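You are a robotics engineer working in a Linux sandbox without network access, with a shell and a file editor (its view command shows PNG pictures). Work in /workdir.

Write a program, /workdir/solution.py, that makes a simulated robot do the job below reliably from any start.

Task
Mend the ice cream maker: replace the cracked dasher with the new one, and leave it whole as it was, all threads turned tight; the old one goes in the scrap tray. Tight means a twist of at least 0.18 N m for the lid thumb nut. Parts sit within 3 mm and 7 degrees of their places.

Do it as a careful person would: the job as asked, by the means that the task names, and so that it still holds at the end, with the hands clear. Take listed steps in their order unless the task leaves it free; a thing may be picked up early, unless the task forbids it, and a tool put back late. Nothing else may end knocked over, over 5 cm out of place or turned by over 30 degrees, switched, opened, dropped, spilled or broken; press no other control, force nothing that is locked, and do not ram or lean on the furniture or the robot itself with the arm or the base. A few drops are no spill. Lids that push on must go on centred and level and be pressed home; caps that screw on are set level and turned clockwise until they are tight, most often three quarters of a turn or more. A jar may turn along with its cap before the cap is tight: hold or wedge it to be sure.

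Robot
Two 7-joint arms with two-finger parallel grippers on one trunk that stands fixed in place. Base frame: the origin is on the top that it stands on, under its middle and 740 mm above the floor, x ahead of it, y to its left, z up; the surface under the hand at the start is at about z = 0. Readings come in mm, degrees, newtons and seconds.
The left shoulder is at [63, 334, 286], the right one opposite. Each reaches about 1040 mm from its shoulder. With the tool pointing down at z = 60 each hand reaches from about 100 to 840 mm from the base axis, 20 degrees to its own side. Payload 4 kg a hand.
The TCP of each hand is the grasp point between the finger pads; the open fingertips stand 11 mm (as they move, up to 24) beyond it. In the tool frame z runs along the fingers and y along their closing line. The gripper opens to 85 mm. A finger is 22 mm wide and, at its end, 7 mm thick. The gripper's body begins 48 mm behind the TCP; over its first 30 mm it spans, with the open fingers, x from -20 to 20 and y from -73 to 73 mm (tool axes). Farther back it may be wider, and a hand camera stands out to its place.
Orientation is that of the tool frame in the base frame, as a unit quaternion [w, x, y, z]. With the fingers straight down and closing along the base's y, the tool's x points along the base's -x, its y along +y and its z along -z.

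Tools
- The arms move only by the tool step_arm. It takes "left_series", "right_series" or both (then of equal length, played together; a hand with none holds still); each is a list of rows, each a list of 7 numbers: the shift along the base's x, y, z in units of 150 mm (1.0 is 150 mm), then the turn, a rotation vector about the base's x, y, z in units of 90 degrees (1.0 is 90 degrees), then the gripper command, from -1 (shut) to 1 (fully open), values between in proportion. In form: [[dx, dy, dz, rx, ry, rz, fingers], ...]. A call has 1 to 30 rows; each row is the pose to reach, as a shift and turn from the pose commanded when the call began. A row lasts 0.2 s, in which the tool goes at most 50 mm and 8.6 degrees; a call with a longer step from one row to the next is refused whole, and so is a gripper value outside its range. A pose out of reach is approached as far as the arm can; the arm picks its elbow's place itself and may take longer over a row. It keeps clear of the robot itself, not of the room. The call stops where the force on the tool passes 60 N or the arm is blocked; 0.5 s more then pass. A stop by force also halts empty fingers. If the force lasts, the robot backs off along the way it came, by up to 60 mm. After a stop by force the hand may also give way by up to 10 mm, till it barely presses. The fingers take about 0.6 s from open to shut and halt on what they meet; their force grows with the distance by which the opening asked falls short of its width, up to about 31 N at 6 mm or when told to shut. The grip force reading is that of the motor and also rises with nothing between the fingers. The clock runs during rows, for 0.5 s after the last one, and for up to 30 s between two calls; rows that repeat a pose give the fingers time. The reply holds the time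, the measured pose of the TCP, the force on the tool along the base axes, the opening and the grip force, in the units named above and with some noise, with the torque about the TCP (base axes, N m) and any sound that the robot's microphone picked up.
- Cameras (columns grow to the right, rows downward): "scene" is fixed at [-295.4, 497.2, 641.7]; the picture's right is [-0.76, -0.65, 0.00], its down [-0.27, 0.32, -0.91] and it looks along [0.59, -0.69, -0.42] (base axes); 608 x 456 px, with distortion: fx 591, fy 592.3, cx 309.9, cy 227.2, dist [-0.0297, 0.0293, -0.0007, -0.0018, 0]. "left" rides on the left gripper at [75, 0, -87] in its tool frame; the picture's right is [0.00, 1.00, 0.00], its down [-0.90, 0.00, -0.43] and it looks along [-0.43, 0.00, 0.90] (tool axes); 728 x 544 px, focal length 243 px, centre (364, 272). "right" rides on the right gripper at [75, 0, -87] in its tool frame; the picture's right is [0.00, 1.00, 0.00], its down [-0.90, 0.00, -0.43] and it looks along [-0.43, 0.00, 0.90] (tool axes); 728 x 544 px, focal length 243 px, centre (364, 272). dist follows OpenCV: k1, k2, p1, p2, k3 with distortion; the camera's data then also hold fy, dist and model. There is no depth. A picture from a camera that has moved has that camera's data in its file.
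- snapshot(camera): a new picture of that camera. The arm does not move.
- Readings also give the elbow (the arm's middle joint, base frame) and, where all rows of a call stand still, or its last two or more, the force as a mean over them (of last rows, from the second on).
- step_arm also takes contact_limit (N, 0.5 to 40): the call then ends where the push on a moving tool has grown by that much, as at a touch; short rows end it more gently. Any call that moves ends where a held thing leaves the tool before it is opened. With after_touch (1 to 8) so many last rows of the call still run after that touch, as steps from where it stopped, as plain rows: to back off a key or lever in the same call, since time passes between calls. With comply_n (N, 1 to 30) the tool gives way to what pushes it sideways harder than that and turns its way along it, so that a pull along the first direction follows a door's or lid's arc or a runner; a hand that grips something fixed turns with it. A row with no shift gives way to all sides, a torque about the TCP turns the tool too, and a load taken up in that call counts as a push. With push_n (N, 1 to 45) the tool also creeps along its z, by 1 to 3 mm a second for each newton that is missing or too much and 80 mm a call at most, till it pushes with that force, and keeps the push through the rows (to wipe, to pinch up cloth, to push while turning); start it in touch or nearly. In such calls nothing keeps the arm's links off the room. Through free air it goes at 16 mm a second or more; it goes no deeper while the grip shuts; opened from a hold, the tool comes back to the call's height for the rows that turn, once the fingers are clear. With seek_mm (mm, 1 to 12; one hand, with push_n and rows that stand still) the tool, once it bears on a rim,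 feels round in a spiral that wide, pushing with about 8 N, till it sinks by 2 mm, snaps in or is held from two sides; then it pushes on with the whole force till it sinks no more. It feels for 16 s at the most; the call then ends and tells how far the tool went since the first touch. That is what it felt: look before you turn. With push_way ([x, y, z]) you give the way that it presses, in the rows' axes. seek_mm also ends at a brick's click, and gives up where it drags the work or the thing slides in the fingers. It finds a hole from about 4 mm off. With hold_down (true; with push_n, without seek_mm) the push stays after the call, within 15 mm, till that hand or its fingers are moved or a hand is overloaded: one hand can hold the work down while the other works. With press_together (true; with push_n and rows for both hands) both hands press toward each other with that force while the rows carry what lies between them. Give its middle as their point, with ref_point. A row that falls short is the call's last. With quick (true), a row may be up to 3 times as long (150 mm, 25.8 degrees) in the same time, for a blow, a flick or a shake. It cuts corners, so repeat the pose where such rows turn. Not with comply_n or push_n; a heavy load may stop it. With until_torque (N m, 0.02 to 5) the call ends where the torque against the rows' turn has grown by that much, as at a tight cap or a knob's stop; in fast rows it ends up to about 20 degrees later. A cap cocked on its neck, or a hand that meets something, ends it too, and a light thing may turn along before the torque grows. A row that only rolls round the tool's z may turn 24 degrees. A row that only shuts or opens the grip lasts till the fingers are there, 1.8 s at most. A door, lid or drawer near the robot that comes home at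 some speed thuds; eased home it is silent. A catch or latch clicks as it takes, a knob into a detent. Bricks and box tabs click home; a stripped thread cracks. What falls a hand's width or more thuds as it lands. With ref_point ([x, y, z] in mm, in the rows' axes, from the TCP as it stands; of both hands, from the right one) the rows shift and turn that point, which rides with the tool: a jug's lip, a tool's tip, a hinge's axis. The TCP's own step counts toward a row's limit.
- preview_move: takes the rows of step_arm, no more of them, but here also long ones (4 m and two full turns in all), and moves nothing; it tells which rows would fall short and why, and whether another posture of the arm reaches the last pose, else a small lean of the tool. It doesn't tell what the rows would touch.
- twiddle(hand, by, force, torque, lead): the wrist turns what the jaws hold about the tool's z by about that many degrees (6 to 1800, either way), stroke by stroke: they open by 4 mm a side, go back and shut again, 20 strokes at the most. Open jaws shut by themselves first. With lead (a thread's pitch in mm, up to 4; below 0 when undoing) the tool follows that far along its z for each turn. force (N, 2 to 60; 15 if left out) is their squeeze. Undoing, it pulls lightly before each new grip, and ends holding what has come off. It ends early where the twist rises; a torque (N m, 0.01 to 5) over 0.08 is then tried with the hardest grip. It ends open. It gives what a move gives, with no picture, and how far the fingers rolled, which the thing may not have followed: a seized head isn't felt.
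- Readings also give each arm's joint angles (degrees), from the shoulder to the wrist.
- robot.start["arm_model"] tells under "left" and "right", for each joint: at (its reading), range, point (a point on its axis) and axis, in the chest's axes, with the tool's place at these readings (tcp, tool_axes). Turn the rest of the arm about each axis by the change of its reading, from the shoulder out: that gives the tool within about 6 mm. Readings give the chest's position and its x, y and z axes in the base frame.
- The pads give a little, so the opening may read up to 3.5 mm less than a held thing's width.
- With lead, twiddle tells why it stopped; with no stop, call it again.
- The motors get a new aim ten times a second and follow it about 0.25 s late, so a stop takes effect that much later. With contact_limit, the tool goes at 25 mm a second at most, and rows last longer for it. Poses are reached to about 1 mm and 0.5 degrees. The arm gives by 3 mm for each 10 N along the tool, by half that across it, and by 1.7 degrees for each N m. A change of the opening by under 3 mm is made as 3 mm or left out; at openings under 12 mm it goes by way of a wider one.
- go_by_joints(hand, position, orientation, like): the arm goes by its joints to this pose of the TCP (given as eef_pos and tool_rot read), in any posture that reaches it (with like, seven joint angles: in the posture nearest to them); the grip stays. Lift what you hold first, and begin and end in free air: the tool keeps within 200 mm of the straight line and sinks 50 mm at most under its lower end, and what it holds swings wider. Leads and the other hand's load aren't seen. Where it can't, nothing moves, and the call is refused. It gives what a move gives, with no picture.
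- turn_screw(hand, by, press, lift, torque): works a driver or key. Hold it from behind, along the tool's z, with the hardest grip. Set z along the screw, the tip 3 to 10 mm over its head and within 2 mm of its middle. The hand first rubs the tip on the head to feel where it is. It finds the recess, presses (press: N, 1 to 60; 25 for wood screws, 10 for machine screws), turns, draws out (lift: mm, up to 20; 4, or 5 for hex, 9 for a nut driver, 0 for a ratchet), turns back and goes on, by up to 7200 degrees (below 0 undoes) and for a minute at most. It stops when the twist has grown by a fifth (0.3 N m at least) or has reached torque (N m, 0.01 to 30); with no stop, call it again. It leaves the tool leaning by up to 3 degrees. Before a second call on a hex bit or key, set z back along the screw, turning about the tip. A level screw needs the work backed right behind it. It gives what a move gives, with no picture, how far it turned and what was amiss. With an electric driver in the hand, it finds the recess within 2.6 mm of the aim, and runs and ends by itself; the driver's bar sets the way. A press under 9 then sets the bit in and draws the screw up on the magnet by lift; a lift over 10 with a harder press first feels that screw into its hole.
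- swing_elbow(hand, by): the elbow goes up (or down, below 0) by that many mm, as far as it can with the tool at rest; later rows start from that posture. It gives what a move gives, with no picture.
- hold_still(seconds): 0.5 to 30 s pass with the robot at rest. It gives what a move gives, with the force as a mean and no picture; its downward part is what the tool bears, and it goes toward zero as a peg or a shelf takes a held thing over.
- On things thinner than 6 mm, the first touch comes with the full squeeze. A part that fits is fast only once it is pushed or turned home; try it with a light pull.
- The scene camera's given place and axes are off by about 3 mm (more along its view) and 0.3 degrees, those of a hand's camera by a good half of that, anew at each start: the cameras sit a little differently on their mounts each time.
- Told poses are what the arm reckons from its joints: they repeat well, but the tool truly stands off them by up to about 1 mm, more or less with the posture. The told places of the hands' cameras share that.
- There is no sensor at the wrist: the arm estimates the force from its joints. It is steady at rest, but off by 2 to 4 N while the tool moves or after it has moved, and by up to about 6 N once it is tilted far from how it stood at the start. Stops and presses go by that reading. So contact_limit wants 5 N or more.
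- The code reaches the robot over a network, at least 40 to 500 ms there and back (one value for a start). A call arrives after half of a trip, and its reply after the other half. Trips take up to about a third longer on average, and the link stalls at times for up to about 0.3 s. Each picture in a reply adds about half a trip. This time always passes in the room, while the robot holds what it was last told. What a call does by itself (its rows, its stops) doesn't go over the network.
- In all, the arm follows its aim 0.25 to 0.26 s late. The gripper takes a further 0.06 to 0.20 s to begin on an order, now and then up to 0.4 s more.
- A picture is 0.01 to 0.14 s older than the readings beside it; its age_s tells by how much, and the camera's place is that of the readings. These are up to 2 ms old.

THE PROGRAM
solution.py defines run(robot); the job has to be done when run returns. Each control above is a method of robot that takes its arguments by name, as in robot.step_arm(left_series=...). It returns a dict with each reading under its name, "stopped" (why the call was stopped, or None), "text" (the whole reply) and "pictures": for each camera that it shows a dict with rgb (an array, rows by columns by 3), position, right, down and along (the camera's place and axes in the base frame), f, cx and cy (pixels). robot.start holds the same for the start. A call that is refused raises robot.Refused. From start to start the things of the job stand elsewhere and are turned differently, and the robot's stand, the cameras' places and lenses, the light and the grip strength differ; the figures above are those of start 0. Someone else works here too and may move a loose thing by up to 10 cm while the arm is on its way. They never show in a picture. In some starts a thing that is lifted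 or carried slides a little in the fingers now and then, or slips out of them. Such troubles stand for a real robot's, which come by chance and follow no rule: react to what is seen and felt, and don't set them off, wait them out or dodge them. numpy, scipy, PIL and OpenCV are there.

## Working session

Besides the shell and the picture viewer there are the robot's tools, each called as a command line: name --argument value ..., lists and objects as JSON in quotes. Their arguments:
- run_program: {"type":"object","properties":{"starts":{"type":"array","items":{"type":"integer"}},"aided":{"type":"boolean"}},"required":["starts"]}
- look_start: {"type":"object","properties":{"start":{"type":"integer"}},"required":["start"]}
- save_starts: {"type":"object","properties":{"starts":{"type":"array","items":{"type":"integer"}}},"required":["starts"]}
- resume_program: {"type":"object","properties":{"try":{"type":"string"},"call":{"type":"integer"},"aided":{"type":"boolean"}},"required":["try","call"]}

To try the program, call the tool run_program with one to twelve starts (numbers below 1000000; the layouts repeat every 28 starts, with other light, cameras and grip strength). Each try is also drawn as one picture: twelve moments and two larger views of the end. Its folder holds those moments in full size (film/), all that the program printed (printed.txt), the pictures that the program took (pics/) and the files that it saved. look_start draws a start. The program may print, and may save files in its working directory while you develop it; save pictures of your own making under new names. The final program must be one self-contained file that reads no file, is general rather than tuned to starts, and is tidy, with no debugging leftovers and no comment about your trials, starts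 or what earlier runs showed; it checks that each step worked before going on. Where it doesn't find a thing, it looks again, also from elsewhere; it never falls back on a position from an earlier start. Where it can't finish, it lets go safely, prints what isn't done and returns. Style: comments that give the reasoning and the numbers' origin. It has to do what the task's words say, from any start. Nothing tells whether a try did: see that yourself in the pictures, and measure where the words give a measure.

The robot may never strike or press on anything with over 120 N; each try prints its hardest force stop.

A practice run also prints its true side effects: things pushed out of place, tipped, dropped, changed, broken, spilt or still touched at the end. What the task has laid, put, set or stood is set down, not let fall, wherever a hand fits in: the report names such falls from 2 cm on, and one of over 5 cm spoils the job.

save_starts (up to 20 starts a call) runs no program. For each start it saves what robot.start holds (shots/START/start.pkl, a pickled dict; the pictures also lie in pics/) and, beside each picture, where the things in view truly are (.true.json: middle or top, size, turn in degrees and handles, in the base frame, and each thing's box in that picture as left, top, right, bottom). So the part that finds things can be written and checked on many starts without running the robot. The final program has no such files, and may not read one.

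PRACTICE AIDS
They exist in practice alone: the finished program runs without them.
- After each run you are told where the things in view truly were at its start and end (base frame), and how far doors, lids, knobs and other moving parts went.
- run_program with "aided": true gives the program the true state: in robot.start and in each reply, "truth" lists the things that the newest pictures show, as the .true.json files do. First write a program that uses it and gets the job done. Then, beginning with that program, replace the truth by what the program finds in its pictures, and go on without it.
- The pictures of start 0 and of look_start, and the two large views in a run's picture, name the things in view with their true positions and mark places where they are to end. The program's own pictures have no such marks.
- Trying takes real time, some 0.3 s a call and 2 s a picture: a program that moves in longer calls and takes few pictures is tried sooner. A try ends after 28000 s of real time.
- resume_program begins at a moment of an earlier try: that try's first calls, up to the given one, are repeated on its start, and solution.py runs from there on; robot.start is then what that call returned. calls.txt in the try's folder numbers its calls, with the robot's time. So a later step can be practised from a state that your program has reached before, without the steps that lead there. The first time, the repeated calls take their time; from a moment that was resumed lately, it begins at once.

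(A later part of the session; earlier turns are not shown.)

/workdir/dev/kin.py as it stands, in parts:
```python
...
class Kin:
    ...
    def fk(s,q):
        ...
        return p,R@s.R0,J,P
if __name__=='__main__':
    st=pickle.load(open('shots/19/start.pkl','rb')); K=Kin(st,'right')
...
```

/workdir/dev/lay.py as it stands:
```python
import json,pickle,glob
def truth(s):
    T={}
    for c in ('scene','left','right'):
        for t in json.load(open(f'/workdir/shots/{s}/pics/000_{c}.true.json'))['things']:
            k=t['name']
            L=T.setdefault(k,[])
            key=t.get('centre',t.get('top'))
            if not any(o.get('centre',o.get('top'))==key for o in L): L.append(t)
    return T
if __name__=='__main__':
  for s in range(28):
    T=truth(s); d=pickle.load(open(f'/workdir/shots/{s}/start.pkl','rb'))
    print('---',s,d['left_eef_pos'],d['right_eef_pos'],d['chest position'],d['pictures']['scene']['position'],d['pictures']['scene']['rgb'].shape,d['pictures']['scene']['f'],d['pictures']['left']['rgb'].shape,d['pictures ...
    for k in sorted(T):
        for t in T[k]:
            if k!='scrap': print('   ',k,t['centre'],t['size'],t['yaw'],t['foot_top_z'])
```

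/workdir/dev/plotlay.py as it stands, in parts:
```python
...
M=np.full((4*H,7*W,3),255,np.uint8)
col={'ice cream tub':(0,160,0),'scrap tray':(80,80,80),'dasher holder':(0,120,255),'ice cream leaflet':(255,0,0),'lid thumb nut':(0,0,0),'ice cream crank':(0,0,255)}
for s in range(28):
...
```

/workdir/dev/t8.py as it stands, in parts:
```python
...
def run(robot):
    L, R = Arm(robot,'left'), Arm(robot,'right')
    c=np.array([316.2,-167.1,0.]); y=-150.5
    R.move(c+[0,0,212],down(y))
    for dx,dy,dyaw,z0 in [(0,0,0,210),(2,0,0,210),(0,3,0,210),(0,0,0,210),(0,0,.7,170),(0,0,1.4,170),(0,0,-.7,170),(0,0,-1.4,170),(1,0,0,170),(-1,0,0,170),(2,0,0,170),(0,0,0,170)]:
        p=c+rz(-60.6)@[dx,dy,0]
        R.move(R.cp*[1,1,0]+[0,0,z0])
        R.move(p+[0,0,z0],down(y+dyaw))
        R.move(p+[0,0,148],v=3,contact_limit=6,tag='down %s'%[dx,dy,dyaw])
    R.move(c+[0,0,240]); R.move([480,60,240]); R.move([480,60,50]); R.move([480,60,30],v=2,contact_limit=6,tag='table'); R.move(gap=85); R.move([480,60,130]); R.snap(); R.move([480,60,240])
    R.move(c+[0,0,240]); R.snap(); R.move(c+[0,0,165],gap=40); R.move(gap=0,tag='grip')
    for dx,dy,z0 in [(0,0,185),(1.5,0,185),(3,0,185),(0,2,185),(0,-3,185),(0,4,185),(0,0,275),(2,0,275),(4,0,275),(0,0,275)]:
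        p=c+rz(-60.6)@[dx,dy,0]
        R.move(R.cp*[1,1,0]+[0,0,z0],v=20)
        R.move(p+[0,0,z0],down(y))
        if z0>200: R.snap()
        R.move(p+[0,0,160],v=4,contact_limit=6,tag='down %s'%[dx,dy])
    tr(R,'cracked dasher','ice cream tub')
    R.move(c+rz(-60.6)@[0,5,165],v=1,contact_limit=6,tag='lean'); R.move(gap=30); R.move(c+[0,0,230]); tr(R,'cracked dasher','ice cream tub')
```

```bash
mkdir -p /workdir/dev/src; cd /workdir/dev/src
cat > 00_head.py <<'E'
"""Mend the ice cream maker: replace the cracked dasher with the new one.

The order is the leaflet's, backwards and then forwards: crank, thumb nuts and lid come off and
wait on the table, the cracked dasher is laid in the scrap tray, the new one is stood in the can,
and lid, nuts and crank go back on.

Every thing is a model of a few boxes and cylinders. The models serve to find the things in the
pictures, to fit their outlines for an exact place, and to keep the arms clear of them. The hand
looks before each grip and before each setting down, and goes the last stretch by touch. A step
that meets something unexpected raises Trouble and is planned anew from what is seen then.

Units are mm, degrees and newtons; poses are 4 x 4 matrices, in the base frame unless told otherwise.
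"""
from itertools import product

import cv2
import numpy as np
from scipy.ndimage import gaussian_filter1d
from scipy.optimize import least_squares
from scipy.spatial import ConvexHull
from scipy.spatial.transform import Rotation


class Trouble(Exception):
    """A step did not go as expected; the text says what was seen or felt."""


# ---------------------------------------------------------------------------------------- poses

def shift(x=0.0, y=0.0, z=0.0):
    pose = np.eye(4)
    pose[:3, 3] = x, y, z
    return pose


def turn(x=0.0, y=0.0, z=0.0):
    """The pose that turns by a rotation vector."""
    pose = np.eye(4)
    pose[:3, :3] = cv2.Rodrigues(np.radians([x, y, z]))[0]
    return pose


def inv(pose):
    return np.linalg.inv(pose)


def apply(pose, points):
    """Points carried along by one pose, or by each of a stack of poses."""
    return points @ np.swapaxes(pose[..., :3, :3], -1, -2) + pose[..., None, :3, 3]


def yaw_of(pose):
    return np.degrees(np.arctan2(pose[1, 0], pose[0, 0]))


def difference(start, end):
    """The shift and the rotation vector, in base axes, that lead from one pose to another."""
    rotation = Rotation.from_matrix(end[:3, :3] @ start[:3, :3].T)
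    return end[:3, 3] - start[:3, 3], rotation.as_rotvec(degrees=True)


def apart(one, other, mm, degrees):
    step, rotation = difference(one, other)
    return np.linalg.norm(step) > mm or np.linalg.norm(rotation) > degrees


DOWN = np.diag([-1.0, 1.0, -1.0, 1.0])  # fingers straight down, closing along y

E
cat > 10_things.py <<'E'

# --------------------------------------------------------------------------------------- things

class Piece:
    """A box or an upright cylinder of one colour, in the frame of the thing it belongs to."""

    def __init__(self, colour, is_round, half, pose):
        self.colour, self.is_round, self.half, self.pose = colour, is_round, np.array(half), pose

    def distance(self, points):
        """Distance of points (in the piece's own frame) from its surface, negative inside."""
        if self.is_round:
            over = np.stack([np.hypot(points[..., 0], points[..., 1]), np.abs(points[..., 2])], -1)
            over = over - self.half[1:]
        else:
            over = np.abs(points) - self.half
        return np.linalg.norm(np.maximum(over, 0), axis=-1) + np.minimum(over.max(-1), 0)


def box(colour, xs, ys, zs, pose=np.eye(4)):
    low, high = np.array([xs, ys, zs], float).T
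    return Piece(colour, False, (high - low) / 2, pose @ shift(*(high + low) / 2))


def cylinder(colour, radius, zs, x=0.0):
    return Piece(colour, True, (radius, radius, (zs[1] - zs[0]) / 2), shift(x, 0, np.mean(zs)))


# The sizes are measured in the hand cameras' pictures. Each origin lies in the underside; x runs
# along the ears of tub and lid, the crank's arm, the dasher's paddle and the long side of the rest.
STUD_X = 88.0
TUB = [cylinder('mint', 70, (0, 115)), box('mint', (-101, 101), (-14, 14), (101, 115)),
       cylinder(None, 3, (115, 135), STUD_X), cylinder(None, 3, (115, 135), -STUD_X)]
LID = [cylinder('white', 70, (0, 6)), box('white', (-102, 102), (-15, 15), (0, 6)),
       cylinder(None, 18, (6, 38))]
NUT = [cylinder('dark', 14, (9, 21)), cylinder('dark', 9, (0, 9))]
CRANK = [box('red', (-16, 16), (-16, 16), (0, 24)), box('red', (0, 61), (-7, 7), (16, 24)),
         cylinder('white', 8.5, (24, 46), 52)]
HOLDER = [box('pine', (-55, 55), (-35, 35), (0, 21))]
TRAY = [box('dark', (-100, 100), (-70, 70), (0, 30))]
LEAFLET = [box('white', (-210, 210), (0, 297), (-3, 0), shift(y=-96) @ turn(x=63)),
           box('white', (-210, 210), (-96, 96), (0, 3))]


def dasher(colour):
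    return [cylinder(colour, 5, (0, 135)), box(colour, (-3.75, 3.75), (-3.75, 3.75), (135, 152)),
            *[box(colour, (x - 4, x + 4), (-2, 2), (17, 87)) for x in (-44, 44)],
            *[box(colour, (-48, 48), (-2, 2), (z - 4, z + 4)) for z in (21, 52, 83)]]


PINCH = 10.0  # the middle of the closed pads' useful length lies this far beyond the TCP


def grasps(height, yaws, leans):
    """Tool poses in a part's frame that pinch it at that height, leaning about the closing line."""
    return np.array([shift(z=height) @ turn(z=yaw) @ DOWN @ turn(y=lean) @ shift(z=-PINCH)
                     for yaw in yaws for lean in leans])


class Thing:
    """A rigid thing. It rests `on` another thing, in a hand or (None) on the table."""

    def __init__(self, name, pieces, on=None, local=None):
        self.name, self.pieces, self.on, self.local = name, pieces, on, local
        signs = np.array(list(product((-1, 1), repeat=3)))
        corners = np.vstack([apply(p.pose, signs * p.half) for p in pieces])
        self.low, self.high = corners.min(0), corners.max(0)
        axes = [np.linspace(a, b, int((b - a) / 20) + 2) for a, b in zip(self.low, self.high)]
        grid = np.array(list(product(*axes)))
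        self.points = grid[self.distance(grid, np.eye(4)) < 8]  # a rough cloud for clearance checks

    @property
    def pose(self):
        return self.local if self.on is None else self.on.pose @ self.local

    @property
    def root(self):
        """The lowest thing of the stack that this one belongs to."""
        return self.on.root if isinstance(self.on, Thing) else self

    def rest(self, on, pose):
        self.on, self.local = on, pose if on is None else inv(on.pose) @ pose

    def distance(self, points, pose=None):
        pose = self.pose if pose is None else pose
        return np.min([p.distance(apply(inv(pose @ p.pose), points)) for p in self.pieces], axis=0)


class Part(Thing):
    """A thing that is handled.

    seat: its place in the tub's frame; width: the finger gap that holds it; lift: the way up from
    the seat into free air; entry: how high over the seat it can first meet the machine;
    nudges: offsets to feel round with when it does not go in at once.
    """

    def __init__(self, name, pieces, on, seat, grips, width, lift, entry, nudges=()):
        super().__init__(name, pieces, on, seat)
        self.seat, self.grasps, self.width, self.lift, self.entry = seat, grips, width, lift, entry
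        self.nudges = [np.eye(4), *nudges]


def ring(radius, count):
    return [shift(radius * np.cos(a), radius * np.sin(a))
            for a in np.linspace(0, 2 * np.pi, count, endpoint=False)]


class World:
    """What is known of the things on the table."""

    def __init__(self):
        self.tub, self.holder = Thing('tub', TUB), Thing('dasher holder', HOLDER)
        self.tray, self.leaflet = Thing('scrap tray', TRAY), Thing('leaflet', LEAFLET)
        # A slight lean lets an arm reach places that are too near or too far for an upright hand.
        slight = (0, -12, 12, -24, 24)
        # The nudges are about as wide as each fit's play: 1.2 mm for the crank's square hole,
        # 0.7 mm for a nut, 0.7 degrees for the lid's two holes, 3 mm for the dasher.
        self.crank = Part('crank', CRANK, self.tub, shift(z=153), grasps(17, (0, 180), slight),
                          width=32, lift=60, entry=17, nudges=ring(1.6, 6))
        self.nuts = [Part(name, NUT, self.tub, shift(x, 0, 121), grasps(18.5, range(0, 360, 30), [0]),
                          width=28, lift=55, entry=14, nudges=ring(1.0, 6))
                     for name, x in (('first thumb nut', STUD_X), ('second thumb nut', -STUD_X))]
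        self.lid = Part('lid', LID, self.tub, shift(z=115), grasps(26, (90, -90), slight),
                        width=36, lift=100, entry=55, nudges=[turn(z=a) for a in (0.9, -0.9, 1.8, -1.8)])
        # The cracked dasher is taken at a slant, with the camera low: tipped on by as much again,
        # it lies flat in the tray while the hand is still well above the rim.
        self.old = Part('cracked dasher', dasher('yellow'), self.tub, shift(z=18),
                        grasps(125, (90, -90), (-30, -40, -50)), width=10, lift=135, entry=97)
        self.new = Part('new dasher', dasher('white'), self.holder, shift(z=18),
                        grasps(122, (90, -90), slight), width=10, lift=135, entry=97, nudges=ring(3, 4))
        self.new.local = shift(z=6)
        self.bases = [self.tub, self.holder, self.tray, self.leaflet]
        self.parts = [self.crank, *self.nuts, self.lid, self.old, self.new]

    def placed(self):
        """The things whose places are known."""
        return [thing for thing in self.bases + self.parts if thing.root.local is not None]

    def stack(self, thing):
        return [other for other in self.bases + self.parts if other.root is thing.root]

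E
cat > 20_arm.py <<'E'

# ----------------------------------------------------------------------------------------- arms

UPPER_ARM, FOREARM, HAND = 421.0, 314.0, 309.5  # from arm_model: shoulder, elbow, wrist, TCP
OPEN = 85.0
TOUCH = 6.0  # N; the force estimate is off by up to 4 N in motion


class Arm:
    """One arm: its readings, its kinematics and its moves."""

    def __init__(self, robot, side):
        self.robot, self.side, self.sign = robot, side, 1 if side == 'left' else -1
        model, chest = robot.start['arm_model'][side], np.array(robot.start['chest position'])
        self.model_joints, self.model_axes = np.array(model['at']), np.array(model['axis'])
        self.model_points = np.array(model['point']) + chest
        self.model_tool = shift(*np.array(model['tcp']) + chest)
        self.model_tool[:3, :3] = np.transpose(model['tool_axes'])
        stretched = self.forward(np.zeros((1, 7)))[1][0]
        self.shoulder = np.append(stretched[0, :2], stretched[1, 2])
        self.wrist_offset = stretched[5, 1] - stretched[0, 1]  # the wrist lies beside the arm's plane
        self.opening, self.load = OPEN, None
        self.read(robot.start)

    def read(self, reply):
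        w, x, y, z = reply[f'{self.side}_tool_rot']
        self.pose = shift(*reply[f'{self.side}_eef_pos'])
        self.pose[:3, :3] = Rotation.from_quat([x, y, z, w]).as_matrix()
        self.joints = np.array(reply[f'{self.side}_joint angles'])
        self.force = np.array(reply[f'{self.side}_wrist_force'])
        self.gap = reply[f'{self.side}_finger_gap']

    def forward(self, postures):
        """Tool poses and joint points for a stack of postures."""
        carried, points = np.tile(np.eye(4), (len(postures), 1, 1)), []
        for axis, point, change in zip(self.model_axes, self.model_points, (postures - self.model_joints).T):
            points.append(apply(carried, point[None])[:, 0])
            step = np.tile(np.eye(4), (len(postures), 1, 1))
            step[:, :3, :3] = Rotation.from_rotvec(np.outer(change, axis), degrees=True).as_matrix()
            step[:, :3, 3] = point - step[:, :3, :3] @ point
            carried = carried @ step
        return carried @ self.model_tool, np.stack(points, 1)

    def inverse(self, poses):
        """Postures with the elbow straight up (third joint 0) for a stack of tool poses."""
        x, y, z = (poses[:, :3, 3] - HAND * poses[:, :3, 2] - self.shoulder).T
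        out = np.sqrt(np.maximum(x * x + y * y - self.wrist_offset ** 2, 1))
        heading = np.arctan2(y, x) - np.arctan2(self.wrist_offset, out)
        cosine = (out * out + z * z - UPPER_ARM ** 2 - FOREARM ** 2) / (2 * UPPER_ARM * FOREARM)
        elbow = np.arccos(np.clip(cosine, -1, 1))
        pitch = np.arctan2(out, z) - np.arctan2(FOREARM * np.sin(elbow), UPPER_ARM + FOREARM * np.cos(elbow))
        forearm = Rotation.from_euler('ZY', np.stack([heading, pitch + elbow], 1))
        wrist = forearm.inv().as_matrix() @ poses[:, :3, :3] @ np.diag([-1, -1, 1])
        # Of the wrist's two ways to get there, take the one that twists the forearm less.
        way = np.where(wrist[:, 0, 2] > -0.3 * np.abs(wrist[:, 1, 2]), 1, -1)
        twist = np.arctan2(way * wrist[:, 1, 2], way * wrist[:, 0, 2])
        bend = way * np.arccos(np.clip(wrist[:, 2, 2], -1, 1))
        roll = np.arctan2(way * wrist[:, 2, 1], -way * wrist[:, 2, 0])
        return np.degrees(np.stack([-self.sign * heading, pitch, 0 * pitch, elbow,
                                    self.sign * twist, bend, self.sign * roll], 1))

    @staticmethod
    def strain(postures):
        """A cost that grows toward the joints' limits and is infinite just short of them."""
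        elbow, bend, roll = postures[:, 3], np.abs(postures[:, 5]), np.abs(postures[:, 6])
        cost = (np.maximum(elbow - 130, 0) / 8 + np.maximum(50 - elbow, 0) / 15 + np.maximum(25 - bend, 0) / 15
                + np.maximum(bend - 100, 0) / 15 + (roll / 150) ** 2 + np.abs(postures[:, 4]) / 150)
        within = (elbow > 14) & (elbow < 143) & (bend < 114) & (roll < 166) & (np.abs(postures[:, 0]) < 140)
        return np.where(within, cost, np.inf)

    def call(self, control, **arguments):
        """Use a control of the robot, take its readings and see that the load is still there."""
        try:
            reply = control(**arguments)
        except self.robot.Refused as refusal:
            raise Trouble(f'the {self.side} arm refused a move: {refusal}') from None
        self.read(reply)
        if self.load is not None and self.gap < self.load.width - 6:
            part, self.load = self.load, None
            part.on, part.local = None, None
            raise Trouble(f'the {part.name} slipped out of the fingers')
        if 'out of reach' in reply['text']:
            raise Trouble(f'the {self.side} arm fell short of its aim')
        return reply

    def step(self, way=(0, 0, 0), rotation=(0, 0, 0), mm=40.0, degrees=8.0, hold=0, **options):
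        """Shift and turn in even rows of at most `mm` and `degrees`; True if an option stopped it."""
        count = int(max(np.linalg.norm(way) / mm, np.linalg.norm(rotation) / degrees)) + 1
        whole = np.append(np.divide(way, 150), np.divide(rotation, 90))
        rows = [[*map(float, whole * min((i + 1) / count, 1)), 2 * self.opening / OPEN - 1]
                for i in range(count + hold)]
        stopped = self.call(self.robot.step_arm, **{f'{self.side}_series': rows}, **options)['stopped']
        if stopped and not options:
            raise Trouble(f'the {self.side} arm was stopped: {stopped}')
        return bool(stopped)

    def move(self, pose):
        """A straight move through free air. It counts from the measured pose, so errors don't add up."""
        self.step(*difference(self.pose, pose))

    def settle(self, pose):
        """Go to a pose more exactly than the 1 mm that a single move gives."""
        for _ in range(4):
            if apart(self.pose, pose, 0.35, 0.3):
                self.move(pose)

    def feel(self, z, mm=3.0):
        """Go straight up or down to a height, or until something is in the way; tells what is left."""
        while abs(z - self.pose[2, 3]) > 1.5:
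            before = self.pose[2, 3]
            self.step((0, 0, np.clip(z - before, -28 * mm, 28 * mm)), mm=mm, contact_limit=TOUCH)
            if abs(self.pose[2, 3] - before) < 1:  # a stop counts once it repeats: the estimate drifts
                break
            mm = min(mm, 2.0)
        return abs(z - self.pose[2, 3])

    def roll(self, angle, rise=0.0, **options):
        """Turn the upright hand, anticlockwise seen from above. Faster rows would swing the elbow."""
        return self.step((0, 0, rise), (0, 0, angle), degrees=13, **options)

    def swing(self, pose, posture):
        x, y, z, w = map(float, Rotation.from_matrix(pose[:3, :3]).as_quat())
        reply = self.call(self.robot.go_by_joints, hand=self.side, position=pose[:3, 3].tolist(),
                          orientation=[w, x, y, z], like=posture.tolist())
        if reply['stopped'] or apart(self.pose, pose, 8, 4):
            raise Trouble(f'the {self.side} arm did not arrive: {reply["stopped"]}')

    def jaws(self, opening):
        self.opening = opening
        self.step(hold=1)

    def grip(self, part):
        self.jaws(0)
        if abs(self.gap - part.width) > 4:  # the pads give by up to 3.5 mm
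            found = self.gap
            self.jaws(min(part.width + 30, OPEN))
            raise Trouble(f'the fingers closed to {found:.0f} mm instead of on the {part.name}')

E
cat > 40_plan.py <<'E'

# ------------------------------------------------------------------------------------- planning

# Balls (x, y, z, radius in the tool frame) round the half-open fingers, the gripper's body,
# the camera on its bracket and the wrist.
HAND_BALLS = np.array([(0, 34, 8, 16), (0, -34, 8, 16), (0, 46, -22, 20), (0, -46, -22, 20),
                       (0, 50, -60, 26), (0, -50, -60, 26), (0, 0, -85, 42), (0, 0, -130, 46),
                       (82, 0, -100, 32), (45, 0, -125, 26), (0, 0, -185, 72), (0, 0, -250, 52)], float)
LINK_RADIUS = 55.0
# The arms' columns, and the camera mast that leans back from between them.
TRUNK = Thing('trunk', [Piece(None, True, (50, 50, 170), shift(60, y, 170)) for y in (330, -330)]
              + [cylinder(None, 65, (0, 130)), box(None, (-22, 22), (-22, 22), (0, 800), shift(15) @ turn(y=-12.5))])


class Planner:
    """Chooses hands, grasps, places and ways that are within reach and clear of everything."""

    def __init__(self, world, arms):
        self.world, self.arms = world, arms

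    def other(self, arm):
        return self.arms[arm is self.arms[0]]

    @staticmethod
    def balls(arm, postures, part=None, held=None):
        """Centres (per posture) and radii of balls round an arm, its hand and the part it holds."""
        tools, joints = arm.forward(postures)
        links = [np.linspace(joints[:, a], joints[:, b], 7, axis=1)[:, first:] for a, b, first in ((1, 3, 3), (3, 5, 1))]
        centres = [apply(tools, HAND_BALLS[:, :3]), *links]
        radii = [HAND_BALLS[:, 3], np.full(10, LINK_RADIUS)]
        if part is not None:
            centres.append(apply(tools @ held, part.points))
            radii.append(np.full(len(part.points), 4.0))
        return np.concatenate(centres, 1), np.concatenate(radii)

    def clearance(self, balls, ignore=()):
        """For each posture, the least distance of its balls from the things on the table."""
        centres, radii = balls
        things = [t for t in self.world.placed() if t not in ignore and not isinstance(t.on, Arm)]
        return (np.min([thing.distance(centres) for thing in things + [TRUNK]], axis=0) - radii).min(1)

    @staticmethod
    def between(balls, others):
        gaps = np.linalg.norm(balls[0][:, :, None] - others[0][0], axis=-1)
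        return (gaps - balls[1][:, None] - others[1]).min()

    def cost(self, arm, tools, lift, ignore, part=None, held=None):
        """How awkward it is to work at each tool pose and to come and go from `lift` above it."""
        cost = np.zeros(len(tools))
        for poses in (tools, shift(z=lift) @ tools):
            postures = arm.inverse(poses)
            cost += arm.strain(postures) / 2
            fit = np.isfinite(cost)
            if fit.any():
                room = self.clearance(self.balls(arm, postures[fit], part, held), ignore)
                cost[fit] += np.where(room > 6, np.maximum(30 - room, 0) / 15, np.inf)
        return cost

    def goal(self, arm, part, held, base, places, costs):
        """The best of some places on a base (None: the table) for a part held so, and its cost."""
        tools = (places if base is None else base.pose @ places) @ inv(held)
        ignore = [part] + (self.world.stack(base) if base else [])
        lift = part.lift if base is self.world.tub else HOVER
        costs = costs + self.cost(arm, tools, lift, ignore, part, held)
        if base is self.world.tub and part is self.world.lid:
            costs = costs + self.cost(arm, shift(z=lift) @ tools @ PEEK, 0, ignore, part, held) / 4
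        return places[costs.argmin()], costs.min()

    def carry(self, part, grips, base, places, costs):
        """The hand and the grasp to take a part with, so that it can be put at one of the places."""
        lift = part.lift if part.on is self.world.tub else HOVER
        tools, choices = part.pose @ grips, []
        lean = np.degrees(np.arccos(np.clip(-tools[:, 2, 2], -1, 1)))
        for arm in self.arms:
            taking = self.cost(arm, tools, lift, self.world.stack(part)) + (lean - lean.min()) / 12
            if part in self.world.nuts:
                taking += self.sweep(arm, part)[2]
            for grip, cost in zip(grips, taking):
                if np.isfinite(cost):
                    choices.append((cost + self.goal(arm, part, inv(grip), base, places, costs)[1], arm, grip))
        cost, arm, grip = min(choices, key=lambda choice: choice[0], default=(np.inf, None, None))
        if not np.isfinite(cost):
            raise Trouble(f'neither hand can take the {part.name} and bring it to its place')
        return arm, grip

    def sweep(self, arm, nut):
        """The widest range of the hand's yaw that is free over a nut's stud, and its cost."""
        tool = shift(*(self.world.tub.pose @ nut.seat @ nut.grasps[0])[:3, 3])
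        heading = -arm.sign * arm.inverse((tool @ DOWN)[None])[0, 0]
        yaws = heading + np.arange(-160, 161, 10)  # the last joint is at 0 with the camera outward
        tools = np.array([tool @ turn(z=yaw + 180) @ DOWN for yaw in yaws])
        costs = self.cost(arm, tools, nut.lift, self.world.stack(self.world.tub) + [nut])
        edges = np.flatnonzero(np.diff(np.r_[0, np.isfinite(costs), 0])).reshape(-1, 2)
        first, end = max(edges, key=lambda edge: edge[1] - edge[0], default=(0, 0))
        if end - first < 7:
            return 0.0, 0.0, np.inf
        return yaws[first], yaws[end - 1], costs[first:end].min() + 33 / (end - first)

    def spots(self, part):
        """Free places on the table for a part, and their costs.

        The table is convex, so whatever lies between the things and the robot's feet is table.
        """
        things = [t for t in self.world.placed() if t is not part and not isinstance(t.on, Arm)]
        feet = np.vstack([apply(t.pose, t.points[t.points[:, 2] < 5]) for t in things + [TRUNK] if t.on is None])
        sides = ConvexHull(feet[:, :2]).equations
        grid = np.array(list(product(range(130, 700, 30), range(-560, 561, 30), [0])), float)
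        yaws = range(0, 360, 45)
        places = np.array([shift(*point) for point in grid])[:, None] @ np.array([turn(z=yaw) for yaw in yaws])
        places = places.reshape(-1, 4, 4)
        outline = apply(places, part.points[ConvexHull(part.points[:, :2]).vertices])
        inside = (outline[..., :2] @ sides[:, :2].T + sides[:, 2]).max((1, 2)) < 0
        places, outline = places[inside], outline[inside]
        outline = np.concatenate([outline, (outline + places[:, None, :3, 3]) / 2], axis=1)
        room = self.clearance((outline, 0.0), [part])
        way = np.linalg.norm(places[:, :2, 3] - self.world.tub.pose[:2, 3], axis=1)
        costs = np.where(room > 20, np.maximum(70 - room, 0) / 25 + way / 250, np.inf)
        best = np.argsort(costs)[:600]
        return places[best], costs[best]

    def route(self, arm, target):
        """Postures that lead to a pose in free air: straight up, across by the joints, straight down."""
        other = self.other(arm)
        others = self.balls(other, other.joints[None])
        load = (arm.load, arm.load.local) if arm.load else ()
        rises = (0, 30, 60, 100, 150, 200, 270, 340)
        best = (-np.inf, None, None)
        for up, down in sorted(product(rises, rises), key=sum):
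            poses = np.array([shift(z=up) @ arm.pose, shift(z=down) @ target])
            ends = arm.inverse(poses)
            if up == 0:
                ends[0] = arm.joints
            if not np.isfinite(arm.strain(ends))[[up > 0, down > 0]].all():
                continue
            way = np.linspace(*ends, 40)
            balls = self.balls(arm, way, *load)
            room = min(self.clearance(balls).min(), (balls[0][..., 2] - balls[1]).min(), self.between(balls, others))
            if room > best[0] + 3:
                best = room, poses, way
            if room > 25:
                break
        if best[0] < 5:
            raise Trouble(f'the {arm.side} arm has no free way')
        return best[1:]

    def travel(self, arm, target):
        if not apart(arm.pose, target, 25, 12):
            arm.move(target)
            return
        (start, end), way = self.route(arm, target)
        if apart(arm.pose, start, 1, 1):
            arm.move(start)
        # go_by_joints must keep within 200 mm of the straight line, so a wide swing goes in two.
        if abs(way[-1, 0] - way[0, 0]) > 70:
            arm.swing(arm.forward(way)[0][20], way[20])
        arm.swing(end, way[-1])
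        if apart(end, target, 1, 1):
            arm.move(target)

    def rest(self, arm, busy=None):
        """Draw an arm in; if it would still be near the other arm's balls, turn it outward too."""
        for outward in (0, 35, 70, 105):
            pose = shift(*arm.shoulder[:2]) @ turn(z=arm.sign * outward) @ shift(190, 0, 400) @ turn(z=180) @ DOWN
            if busy is None or self.between(busy, self.balls(arm, arm.inverse(pose[None]))) > 60:
                break
        if apart(arm.pose, pose, 20, 20):
            self.travel(arm, pose)

    def go(self, arm, target):
        """Bring a hand to a pose in free air, with the other arm out of its way."""
        load = (arm.load, arm.load.local) if arm.load else ()
        ends = [arm.pose, target]
        poses = np.array([shift(z=rise) @ pose for pose in ends for rise in (-60, 0, 100)])
        self.rest(self.other(arm), self.balls(arm, arm.inverse(poses), *load))
        self.travel(arm, target)

E
sed -i 's/^TRUNK = Thing(\(.*\)$/TRUNK = Thing(\1/; s/shift(15) @ turn(y=-12.5))\])/shift(15) @ turn(y=-12.5))],\n              local=np.eye(4))\nHOVER = 60.0  # a hand this high over its work has it in the middle of its picture\nPEEK = shift(x=-100)  # the lid hides the tub from the camera unless the hand stands back so far/' 40_plan.py
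cat > 50_job.py <<'E'

# ------------------------------------------------------------------------------------------ job

PITCH = 1.0  # mm a turn: the studs are M6
THREAD = 1080.0  # degrees from a nut's first bite to its seat
TIGHT = 0.3  # N m: well over the 0.18 asked for, and under the 0.45 at which the tub turns along


class Job:
    def __init__(self, robot):
        self.robot, self.world = robot, World()
        self.arms = [Arm(robot, 'left'), Arm(robot, 'right')]
        self.planner, self.eyes = Planner(self.world, self.arms), Eyes(robot, self.world, self.arms)

    # ---- looking

    def survey(self):
        """Look over the table from one place after another until every thing is found."""
        views = self.eyes.start_views()
        for arm in self.arms:  # over the leaflet's top, the tallest thing, whose place may be unknown
            if arm.pose[2, 3] < 380:
                arm.step((0, 0, 390 - arm.pose[2, 3]))
        for arm in self.arms:
            self.planner.travel(arm, shift(420, arm.sign * 230, 390) @ turn(z=180) @ DOWN)
            views.append(self.eyes.look(arm))
        for thing in self.world.bases:
            if not self.eyes.find(thing, views):
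                raise Trouble(f'the {thing.name} is not to be seen')

    def confirm(self, view, thing):
        """Take a thing's exact place from a picture; if it is not where it was, the plan is void."""
        before = thing.pose
        if not self.eyes.follow(thing, view):
            raise Trouble(f'the {thing.name} is not where it was')
        if apart(before, thing.pose, 15, 10):
            raise Trouble(f'the {thing.name} has moved')

    # ---- taking and putting

    def approach(self, arm, part, grip):
        """Look at a part from just above it and bring the open fingers round it."""
        self.planner.go(arm, shift(z=min(HOVER, part.lift)) @ part.pose @ grip)
        if arm.opening < OPEN:
            arm.jaws(OPEN)
        self.confirm(self.eyes.look(arm), part.root)
        tool = part.pose @ grip
        arm.opening = part.width + 24
        arm.move(shift(z=45) @ tool)
        if arm.feel(tool[2, 3], mm=5) > 3:
            raise Trouble(f'the fingers met something on their way to the {part.name}')
        arm.settle(tool)

    def lift(self, arm, part):
        height = arm.pose[2, 3] + (part.lift if part.on is self.world.tub else HOVER)
        clear = arm.pose[2, 3] + (part.entry if part.on is self.world.tub else 15)
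        if part.on is not None and arm.feel(clear, mm=5) > 3:
            arm.jaws(part.width + 24)
            raise Trouble(f'the {part.name} does not come free')
        part.rest(arm, arm.pose @ self.held)
        arm.load = part
        arm.step((0, 0, height - arm.pose[2, 3]))

    def take(self, part, base, places, costs):
        """Get a part into the hand that can best bring it to one of the places."""
        if isinstance(part.on, Arm):
            return part.on
        arm, grip = self.planner.carry(part, part.grasps, base, places, costs)
        self.approach(arm, part, grip)
        if part in self.world.nuts and part.on is self.world.tub:
            self.unscrew(arm, part)
            self.held = inv(grip)
        else:
            arm.grip(part)
            self.held = inv(arm.pose) @ part.pose
        self.lift(arm, part)
        return arm

    def bring(self, arm, part, base, places, costs):
        """Carry a part to over its place and look at both; gives the place as it is seen now."""
        place, cost = self.planner.goal(arm, part, part.local, base, places, costs)
        if not np.isfinite(cost):
            raise Trouble(f'the {part.name} cannot be brought to its place as it is held')
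        pose = place if base is None else base.pose @ place
        hover = shift(z=part.lift if base is self.world.tub else HOVER) @ pose @ inv(part.local)
        self.planner.go(arm, hover @ PEEK if base is self.world.tub and part is self.world.lid else hover)
        view = self.eyes.look(arm)
        self.eyes.follow(part, view)
        if base is None:
            return place
        self.confirm(view, base)
        return base.pose @ place

    def release(self, arm, part, base, pose):
        arm.load = None
        part.rest(base, pose)
        arm.jaws(part.width + 24)
        arm.step((0, 0, HOVER))

    def set_down(self, part, base, places, costs):
        """Put a part on the table or in the tray, letting go only once it is felt to rest there."""
        arm = self.take(part, base, places, costs)
        pose = self.bring(arm, part, base, places, costs)
        tool = pose @ inv(part.local)
        arm.move(shift(z=40) @ tool)
        arm.feel(tool[2, 3] + 6, mm=5)
        arm.feel(tool[2, 3] - 8, mm=2)
        if abs(arm.pose[2, 3] - tool[2, 3]) > 6:
            raise Trouble(f'the {part.name} did not come to rest at the height expected')
        self.release(arm, part, base, pose)

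    def insert(self, part, places, proud=0.0):
        """Lower a part onto the machine until it is no more than `proud` short of its seat."""
        tub, costs = self.world.tub, np.zeros(len(places))
        arm = self.take(part, tub, places, costs)
        pose = self.bring(arm, part, tub, places, costs)
        arm.move(shift(z=part.lift) @ pose @ inv(part.local))
        height = part.entry
        for nudge in part.nudges:
            tool = pose @ nudge @ inv(part.local)
            arm.settle(shift(z=height + 4) @ tool)
            arm.feel(tool[2, 3] + proud - 5, mm=2 if height < 30 else 3)
            height = arm.pose[2, 3] - tool[2, 3]
            if height < proud + 3:
                return arm, pose
            arm.step((0, 0, 4))
        raise Trouble(f'the {part.name} stops {height:.0f} mm above its seat')

    # ---- threads

    def wind(self, arm, nut, angle):
        """Turn a nut by an angle (positive undoes it) in strokes as long as the room allows.

        The fingers are round the nut at the start, open or shut, and hold it at the end.
        """
        low, high, cost = self.planner.sweep(arm, nut)
        if not np.isfinite(cost):
            raise Trouble(f'there is no room to turn the {nut.name}')
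        way, left, centre = np.sign(angle), abs(angle), arm.pose[:3, 3].copy()
        middle = (low + high) / 2
        yaw = middle + (yaw_of(arm.pose) - middle + 180) % 360 - 180
        while left > 0:
            room = high - yaw if way > 0 else yaw - low
            wanted = min(left, high - low)
            if room < (min(wanted, 60) if arm.opening == 0 else wanted):
                arm.jaws(nut.width + 12)
                arm.roll(way * (room - wanted))
                yaw, room = yaw + way * (room - wanted), wanted
                arm.settle(shift(*centre) @ turn(z=yaw + 180) @ DOWN)
            if arm.opening > 0:
                arm.grip(nut)
            stroke = way * min(left, room)
            arm.roll(stroke, stroke / 360 * PITCH)
            yaw, left = yaw + stroke, left - abs(stroke)
            centre[2] += stroke / 360 * PITCH

    def holds(self, arm):
        """Try a gripped nut with a light pull: on its thread it resists with the tub's weight."""
        arm.step(hold=2)
        slack = arm.force[2]
        arm.step((0, 0, 3), hold=3)
        pull = slack - arm.force[2]
        arm.step((0, 0, -3))
        return pull > 3

    def unscrew(self, arm, nut):
        self.wind(arm, nut, THREAD - 200)
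        self.holds(arm)
        self.wind(arm, nut, 320)
        for _ in range(8):
            if not self.holds(arm):
                return
            self.wind(arm, nut, 180)
        raise Trouble(f'the {nut.name} does not come off')

    def screw_on(self, nut):
        if nut.on is not self.world.tub:
            places = np.array([nut.seat @ turn(z=yaw) for yaw in range(0, 360, 20)])
            arm, pose = self.insert(nut, places, proud=THREAD / 360 * PITCH)
            arm.load = None
            nut.rest(self.world.tub, pose)
            self.wind(arm, nut, -(THREAD - 90))
        for _ in range(3):
            reply = arm.call(self.robot.twiddle, hand=arm.side, by=300, lead=PITCH, torque=TIGHT, force=30)
            arm.opening = nut.width + 12
            if 'rose' in reply['text']:
                break
        else:
            raise Trouble(f'the {nut.name} does not get tight')
        self.release(arm, nut, self.world.tub, nut.pose)

    # ---- the steps

    def park(self, part):
        self.set_down(part, None, *self.planner.spots(part))

    def scrap(self, part):
        # Lying along the tray with its foot on the floor (4 mm up), the shaft rising by 9 degrees:
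        # that keeps the fingertips off the floor and leaves the dasher 1 cm to sink.
        skews = (0, -12, 12, -24, 24)
        places = [turn(z=end + skew) @ shift(-75, 0, 9) @ turn(y=81) @ turn(z=face)
                  for skew in skews for end in (0, 180) for face in (90, -90)]
        self.set_down(part, self.world.tray, np.array(places), np.repeat(np.abs(skews) / 20, 4))

    def fit(self, part):
        turns = (0,) if part is self.world.crank or part is self.world.lid else (0, 180)
        arm, pose = self.insert(part, np.array([part.seat @ turn(z=yaw) for yaw in turns]))
        self.release(arm, part, self.world.tub, pose)

    def steps(self):
        world = self.world
        return [*[(f'take off the {part.name}', self.park, part) for part in (world.crank, *world.nuts, world.lid)],
                ('lay the cracked dasher in the scrap tray', self.scrap, world.old),
                ('put in the new dasher', self.fit, world.new),
                ('put on the lid', self.fit, world.lid),
                *[(f'screw the {nut.name} tight', self.screw_on, nut) for nut in world.nuts],
                ('put on the crank', self.fit, world.crank)]
E
cd /workdir; python3 - <<'E'
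import sys; sys.path.insert(0,'dev')
from kin import *
st=pickle.load(open('shots/19/start.pkl','rb'))
for h in('left','right'): print(Kin(st,h).fk(np.zeros(7))[3])
E
```

```text
[[  60.2  330.   157.5]
 [  60.3  335.4  285.8]
 [  60.2  341.8  496.2]
 [  60.2  335.3  706.6]
 [  60.2  329.   915. ]
 [  60.2  328.8 1020.9]
 [  60.2  328.7 1188.4]]
[[  60.2 -330.   157.5]
 [  60.2 -335.3  285.8]
 [  60.2 -341.7  496.3]
 [  60.2 -335.4  706.7]
 [  60.3 -329.   915.1]
 [  60.3 -328.8 1021. ]
 [  60.3 -328.6 1188.5]]
```

```bash
cd /workdir/dev/src
python3 - <<'E'
s=open('20_arm.py').read()
s=s.replace("        self.wrist_offset = stretched[5, 1] - stretched[0, 1]  # the wrist lies beside the arm's plane\n","")
s=s.replace("""        out = np.sqrt(np.maximum(x * x + y * y - self.wrist_offset ** 2, 1))
        heading = np.arctan2(y, x) - np.arctan2(self.wrist_offset, out)
""","        out, heading = np.hypot(x, y), np.arctan2(y, x)\n")
open('20_arm.py','w').write(s)
E
cat > 60_run.py <<'E'

    def back_off(self):
        """Raise the hands from their work, so that a step can start afresh."""
        for arm in self.arms:
            if arm.load is None and arm.opening == 0:
                arm.jaws(min(arm.gap + 24, OPEN))
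            height = 310 if arm.load in (self.world.old, self.world.new) else 250
            if arm.pose[2, 3] < height - 5:
                arm.feel(height, mm=5)

    def attempt(self, name, step, *arguments):
        for again in range(6):
            try:
                if again:
                    self.back_off()
                    self.recover()
                step(*arguments)
                return True
            except Trouble as trouble:
                print(f'Trying to {name}: {trouble}.')
        return False

    def recover(self):
        if len(self.world.placed()) < len(self.world.bases + self.world.parts):
            self.survey()
            raise SystemExit

    def run(self):
        steps = [('find the things', self.survey), *self.steps()]
        while steps and self.attempt(*steps[0]):
            steps.pop(0)
        self.attempt('withdraw the hands', self.back_off)
        if steps:
            print('Not done: ' + '; '.join(step[0] for step in steps) + '.')


def run(robot):
    Job(robot).run()
E
cd /workdir
cat > dev/fake.py <<'E'
"""kinematic stand-in for the robot, to try the planner on all layouts"""
import sys,pickle,time,glob; sys.path.insert(0,'/workdir/dev')
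from lay import truth
src=''.join(open(f).read() for f in sorted(glob.glob('/workdir/dev/src/[0-9]*.py')))
open('/tmp/fake_src.py','w').write(src); exec(compile(src,'/tmp/fake_src.py','exec'))
from kin import Kin
np.set_printoptions(suppress=True,precision=1,linewidth=200)
class Fake:
    class Refused(Exception): pass
    def __init__(s,n):
        s.start=pickle.load(open(f'/workdir/shots/{n}/start.pkl','rb')); s.K={h:Kin(s.start,h) for h in('left','right')}
        s.q={h:s.K[h].q0.copy() for h in s.K}; s.gap={h:85. for h in s.K}; s.t=0; s.warn=[]
    def reply(s,text='',stopped=None):
        r={'text':text,'stopped':stopped,'clock':s.t}
        for h in s.K:
            p,R,J,P=s.K[h].fk(s.q[h]); q=Rotation.from_matrix(R).as_quat()
            r.update({h+'_eef_pos':p,h+'_tool_rot':[q[3],*q[:3]],h+'_joint angles':s.q[h].copy(),h+'_wrist_force':[0,0,0],h+'_torque':[0,0,0],h+'_finger_gap':s.gap[h]})
        return r
    def ik(s,h,p1,R1):
        for k in range(8):
            p,R,J,P=s.K[h].fk(s.q[h]); J[:3]/=1000; e=np.r_[(p1-p)/1000,Rotation.from_matrix(R1@R.T).as_rotvec()]
            if abs(e).max()<1e-4: break
            s.q[h]+=np.degrees(J.T@np.linalg.solve(J@J.T+1e-5*np.eye(6),e))*(.5 if k==0 else 1)
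        r=s.K[h].rng; bad=(s.q[h]<r[:,0])|(s.q[h]>r[:,1])
        if bad.any() or abs(e).max()>2e-3:
            w=f'LIMIT {s.step} {h} j{np.flatnonzero(bad)+1}'
            if w not in s.warn: s.warn.append(w)
    def step_arm(s,left_series=None,right_series=None,**o):
        h='left' if left_series else 'right'; rows=np.array(left_series or right_series); assert len(rows)<=30,len(rows)
        p0,R0=s.K[h].fk(s.q[h])[:2]; arm=s.job.arms[h=='right']; stop=None
        for r in rows:
            d=r[:3]*150
            if arm.load is not None and 'contact_limit' in o:
                P=arm.load.pose; w=s.job.world; seat=w.tub.pose@arm.load.seat
                floor=seat[2,3]+3*(arm.load in w.nuts) if np.linalg.norm((P-seat)[:2,3])<20 else 9*(arm.load is w.old)
                if P[2,3]+d[2]<floor: d[2]=floor-P[2,3]; stop='touch'
            s.ik(h,p0+d,Rotation.from_rotvec(r[3:6]*90,degrees=True).as_matrix()@R0); s.t+=.2
            if stop: break
        s.t+=.8; g=(rows[-1,6]+1)*42.5; s.gap[h]=g if g>1 else s.part.width
        return s.reply(stopped=stop)
    def go_by_joints(s,hand,position,orientation,like):
        s.t+=1+abs(s.q[hand]-like).max()/50; s.q[hand]=np.array(like); s.ik(hand,np.array(position),Rotation.from_quat([*orientation[1:],orientation[0]]).as_matrix()); return s.reply()
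    def twiddle(s,hand,**k): s.t+=18; s.gap[hand]=40; return s.reply('rose')
class Eyes:
    def __init__(s,robot,world,arms): s.robot,s.world=robot,world
    def start_views(s): return []
    def look(s,*a): return None
    def find(s,thing,views,*a,**k):
        if thing in s.world.bases: thing.local=s.robot.lay[s.world.bases.index(thing)]
        return True
    def __getattr__(s,n): return lambda *a,**k: True
def layout(n,rng=None):
    T=truth(n); L=[]
    for k in('ice cream tub','new dasher','scrap','ice cream leaflet'):
        t=T[k][0]; L.append(shift(*t.get('centre',t.get('top'))[:2])@turn(z=t['yaw']))
    if rng is not None:
        W=World()
        while True:
            M=[shift(*rng.uniform(-40,40,2))@l@turn(z=rng.uniform(-20,20)) for l in L]
            for b,m in zip(W.bases,M): b.local=m
            if min(a.distance(apply(b.pose,b.points)).min() for a in W.bases+[TRUNK] for b in W.bases if a is not b)>25: return M
    return L
def trial(n,rng=None):
    r=Fake(n); r.lay=layout(n,rng); j=r.job=Job(r); log=[]; t0=time.time()
    att=j.attempt
    def attempt(name,step,*a):
        r.step=name; r.part=a[0] if a else None
        try: step(*a); return True
        except Trouble as t: log.append(f'\n    FAIL {name}: {t} {[(l[:2,3].round(),round(yaw_of(l))) for l in r.lay]}'); return False
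    j.attempt=attempt; car=j.planner.carry
    def carry(part,*a):
        arm,g=car(part,*a); log.append('%s%d'%(arm.side[0].upper(),round(np.degrees(np.arccos(-g[2,2]))))); return arm,g
    j.planner.carry=carry
    j.holds=lambda arm: 'screw' in r.step
    j.run(); print(n,'sim %d cpu %d'%(r.t,time.time()-t0),*log,r.warn,flush=True)
if __name__=='__main__':
    a=sys.argv[1:]; rng=None
    if a and a[0][0]=='r': rng=np.random.default_rng(int(a.pop(0)[1:]))
    for n in map(int,a) if a else range(28): trial(n,rng)
E
export OMP_NUM_THREADS=1; python3 dev/fake.py 0 19
```

```text
Traceback (most recent call last):
  File "/workdir/dev/fake.py", line 79, in <module>
    for n in map(int,a) if a else range(28): trial(n,rng)
                                             ~~~~~^^^^^^^
  File "/workdir/dev/fake.py", line 75, in trial
    j.run(); print(n,'sim %d cpu %d'%(r.t,time.time()-t0),*log,r.warn,flush=True)
    ~~~~~^^
  File "/tmp/fake_src.py", line 772, in run
    self.attempt('withdraw the hands', self.back_off)
    ~~~~~~~~~~~~^^^^^^^^^^^^^^^^^^^^^^^^^^^^^^^^^^^^^
  File "/workdir/dev/fake.py", line 68, in attempt
    try: step(*a); return True
         ~~~~^^^^
  File "/tmp/fake_src.py", line 749, in back_off
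    arm.feel(height, mm=5)
    ~~~~~~~~^^^^^^^^^^^^^^
  File "/tmp/fake_src.py", line 318, in feel
    self.step((0, 0, np.clip(z - before, -28 * mm, 28 * mm)), mm=mm, contact_limit=TOUCH)
    ~~~~~~~~~^^^^^^^^^^^^^^^^^^^^^^^^^^^^^^^^^^^^^^^^^^^^^^^^^^^^^^^^^^^^^^^^^^^^^^^^^^^^
  File "/tmp/fake_src.py", line 299, in step
    stopped = self.call(self.robot.step_arm, **{f'{self.side}_series': rows}, **options)['stopped']
              ~~~~~~~~~^^^^^^^^^^^^^^^^^^^^^^^^^^^^^^^^^^^^^^^^^^^^^^^^^^^^^^^^^^^^^^^^^
  File "/tmp/fake_src.py", line 281, in call
    reply = control(**arguments)
  File "/workdir/dev/fake.py", line 39, in step_arm
    s.t+=.8; g=(rows[-1,6]+1)*42.5; s.gap[h]=g if g>1 else s.part.width
                                                           ^^^^^^^^^^^^
AttributeError: 'NoneType' object has no attribute 'width'
```

```bash
cd /workdir; sed -i 's/r.part=a\[0\] if a else None/r.part=a[0] if a else getattr(r,"part",None)/' dev/fake.py; export OMP_NUM_THREADS=1; (python3 dev/fake.py $(seq 0 13) > /tmp/a.txt 2>&1 &  python3 dev/fake.py $(seq 14 27) > /tmp/b.txt 2>&1; wait); cat /tmp/a.txt /tmp/b.txt | grep -v '^Not done' | cut -c1-130
```

```text
0 sim 236 cpu 10 L0 R0 L0 R0 L30 
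    FAIL lay the cracked dasher in the scrap tray: the left arm has no free way [(array([ 248., -164.]), -35), (array([ 214., -418
1 sim 514 cpu 13 L0 R0 L0 R0 L30 R0 R0 R0 L0 L0 []
2 sim 517 cpu 10 L0 L0 R0 R0 L30 R12 R0 L0 R0 L0 []
3 sim 520 cpu 10 L0 R0 L0 R0 L30 R12 R0 R0 L0 L0 []
4 sim 195 cpu 7 L0 L0 L0 
    FAIL take off the lid: neither hand can take the lid and bring it to its place [(array([ 232., -245.]), -90), (array([ 362., -
5 sim 209 cpu 9 L0 L0 L0 L0 
    FAIL take off the lid: the left arm has no free way [(array([ 294., -157.]), -109), (array([ 337., -387.]), -129), (array([277
6 sim 256 cpu 9 R0 L0 L0 R0 L30 
    FAIL lay the cracked dasher in the scrap tray: the left arm has no free way [(array([ 263., -194.]), -127), (array([ 242., -39
7 sim 506 cpu 10 R0 R0 L0 L0 L30 L0 L0 R0 L0 R0 []
8 sim 514 cpu 8 R0 R0 L0 L0 L30 R0 L0 R0 L0 R0 []
9 sim 508 cpu 11 R0 L0 L0 L0 L30 R12 L0 L0 L0 R0 []
10 sim 232 cpu 9 R0 R0 L0 L0 L30 
    FAIL lay the cracked dasher in the scrap tray: the left arm has no free way [(array([ 439., -168.]), -98), (array([ 451., -497
11 sim 495 cpu 6 R0 R0 R0 R0 R30 R12 R0 R0 R0 R0 []
12 sim 107 cpu 3 R0 L0 
    FAIL take off the first thumb nut: the left arm has no free way [(array([ 283., -307.]), -159), (array([ 144., -518.]), -88), 
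13 sim 235 cpu 11 L0 L0 L0 R0 L30 
    FAIL lay the cracked dasher in the scrap tray: the left arm has no free way [(array([ 223., -149.]), -76), (array([ 236., -366
14 sim 519 cpu 10 R0 L0 L0 R0 R30 R0 R0 L0 L0 R0 []
15 sim 40 cpu 3 R0 L0 
    FAIL take off the first thumb nut: the left arm has no free way [(array([ 246., -167.]), -152), (array([ 390., -413.]), -62), 
16 sim 509 cpu 11 R0 L0 R0 R0 R30 R12 R0 L0 R0 R0 []
17 sim 520 cpu 12 L0 L0 R0 R0 L30 R0 R0 L0 R0 L0 []
18 sim 249 cpu 8 R0 L0 L0 R0 L30 
    FAIL lay the cracked dasher in the scrap tray: the left arm has no free way [(array([ 286., -247.]), -136), (array([ 370., -52
19 sim 499 cpu 10 L0 R0 R0 R0 R30 R0 R0 R0 R0 L0 []
20 sim 492 cpu 12 L0 R0 R0 R0 L40 R0 R0 R0 R0 L0 []
21 sim 498 cpu 11 L0 L0 R0 L0 L50 R0 L0 L0 R0 L0 []
22 sim 39 cpu 2 R0 L0 
    FAIL take off the first thumb nut: the left arm has no free way [(array([ 193., -121.]), -126), (array([ 205., -397.]), -125),
23 sim 512 cpu 9 R0 L0 R0 R0 L30 R0 R0 L0 R0 R0 []
24 sim 38 cpu 2 R0 L0 
    FAIL take off the first thumb nut: the left arm has no free way [(array([ 230., -176.]), -136), (array([ 321., -424.]), -116),
25 sim 122 cpu 3 L0 R0 L0 
    FAIL take off the second thumb nut: the left arm has no free way [(array([ 228., -197.]), -15), (array([ 211., -415.]), -76), 
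26 sim 516 cpu 12 R0 L0 L0 L0 R30 R12 L0 L0 L0 R0 []
27 sim 509 cpu 12 L0 R0 L0 R0 L30 R0 R0 R0 L0 L0 []
```

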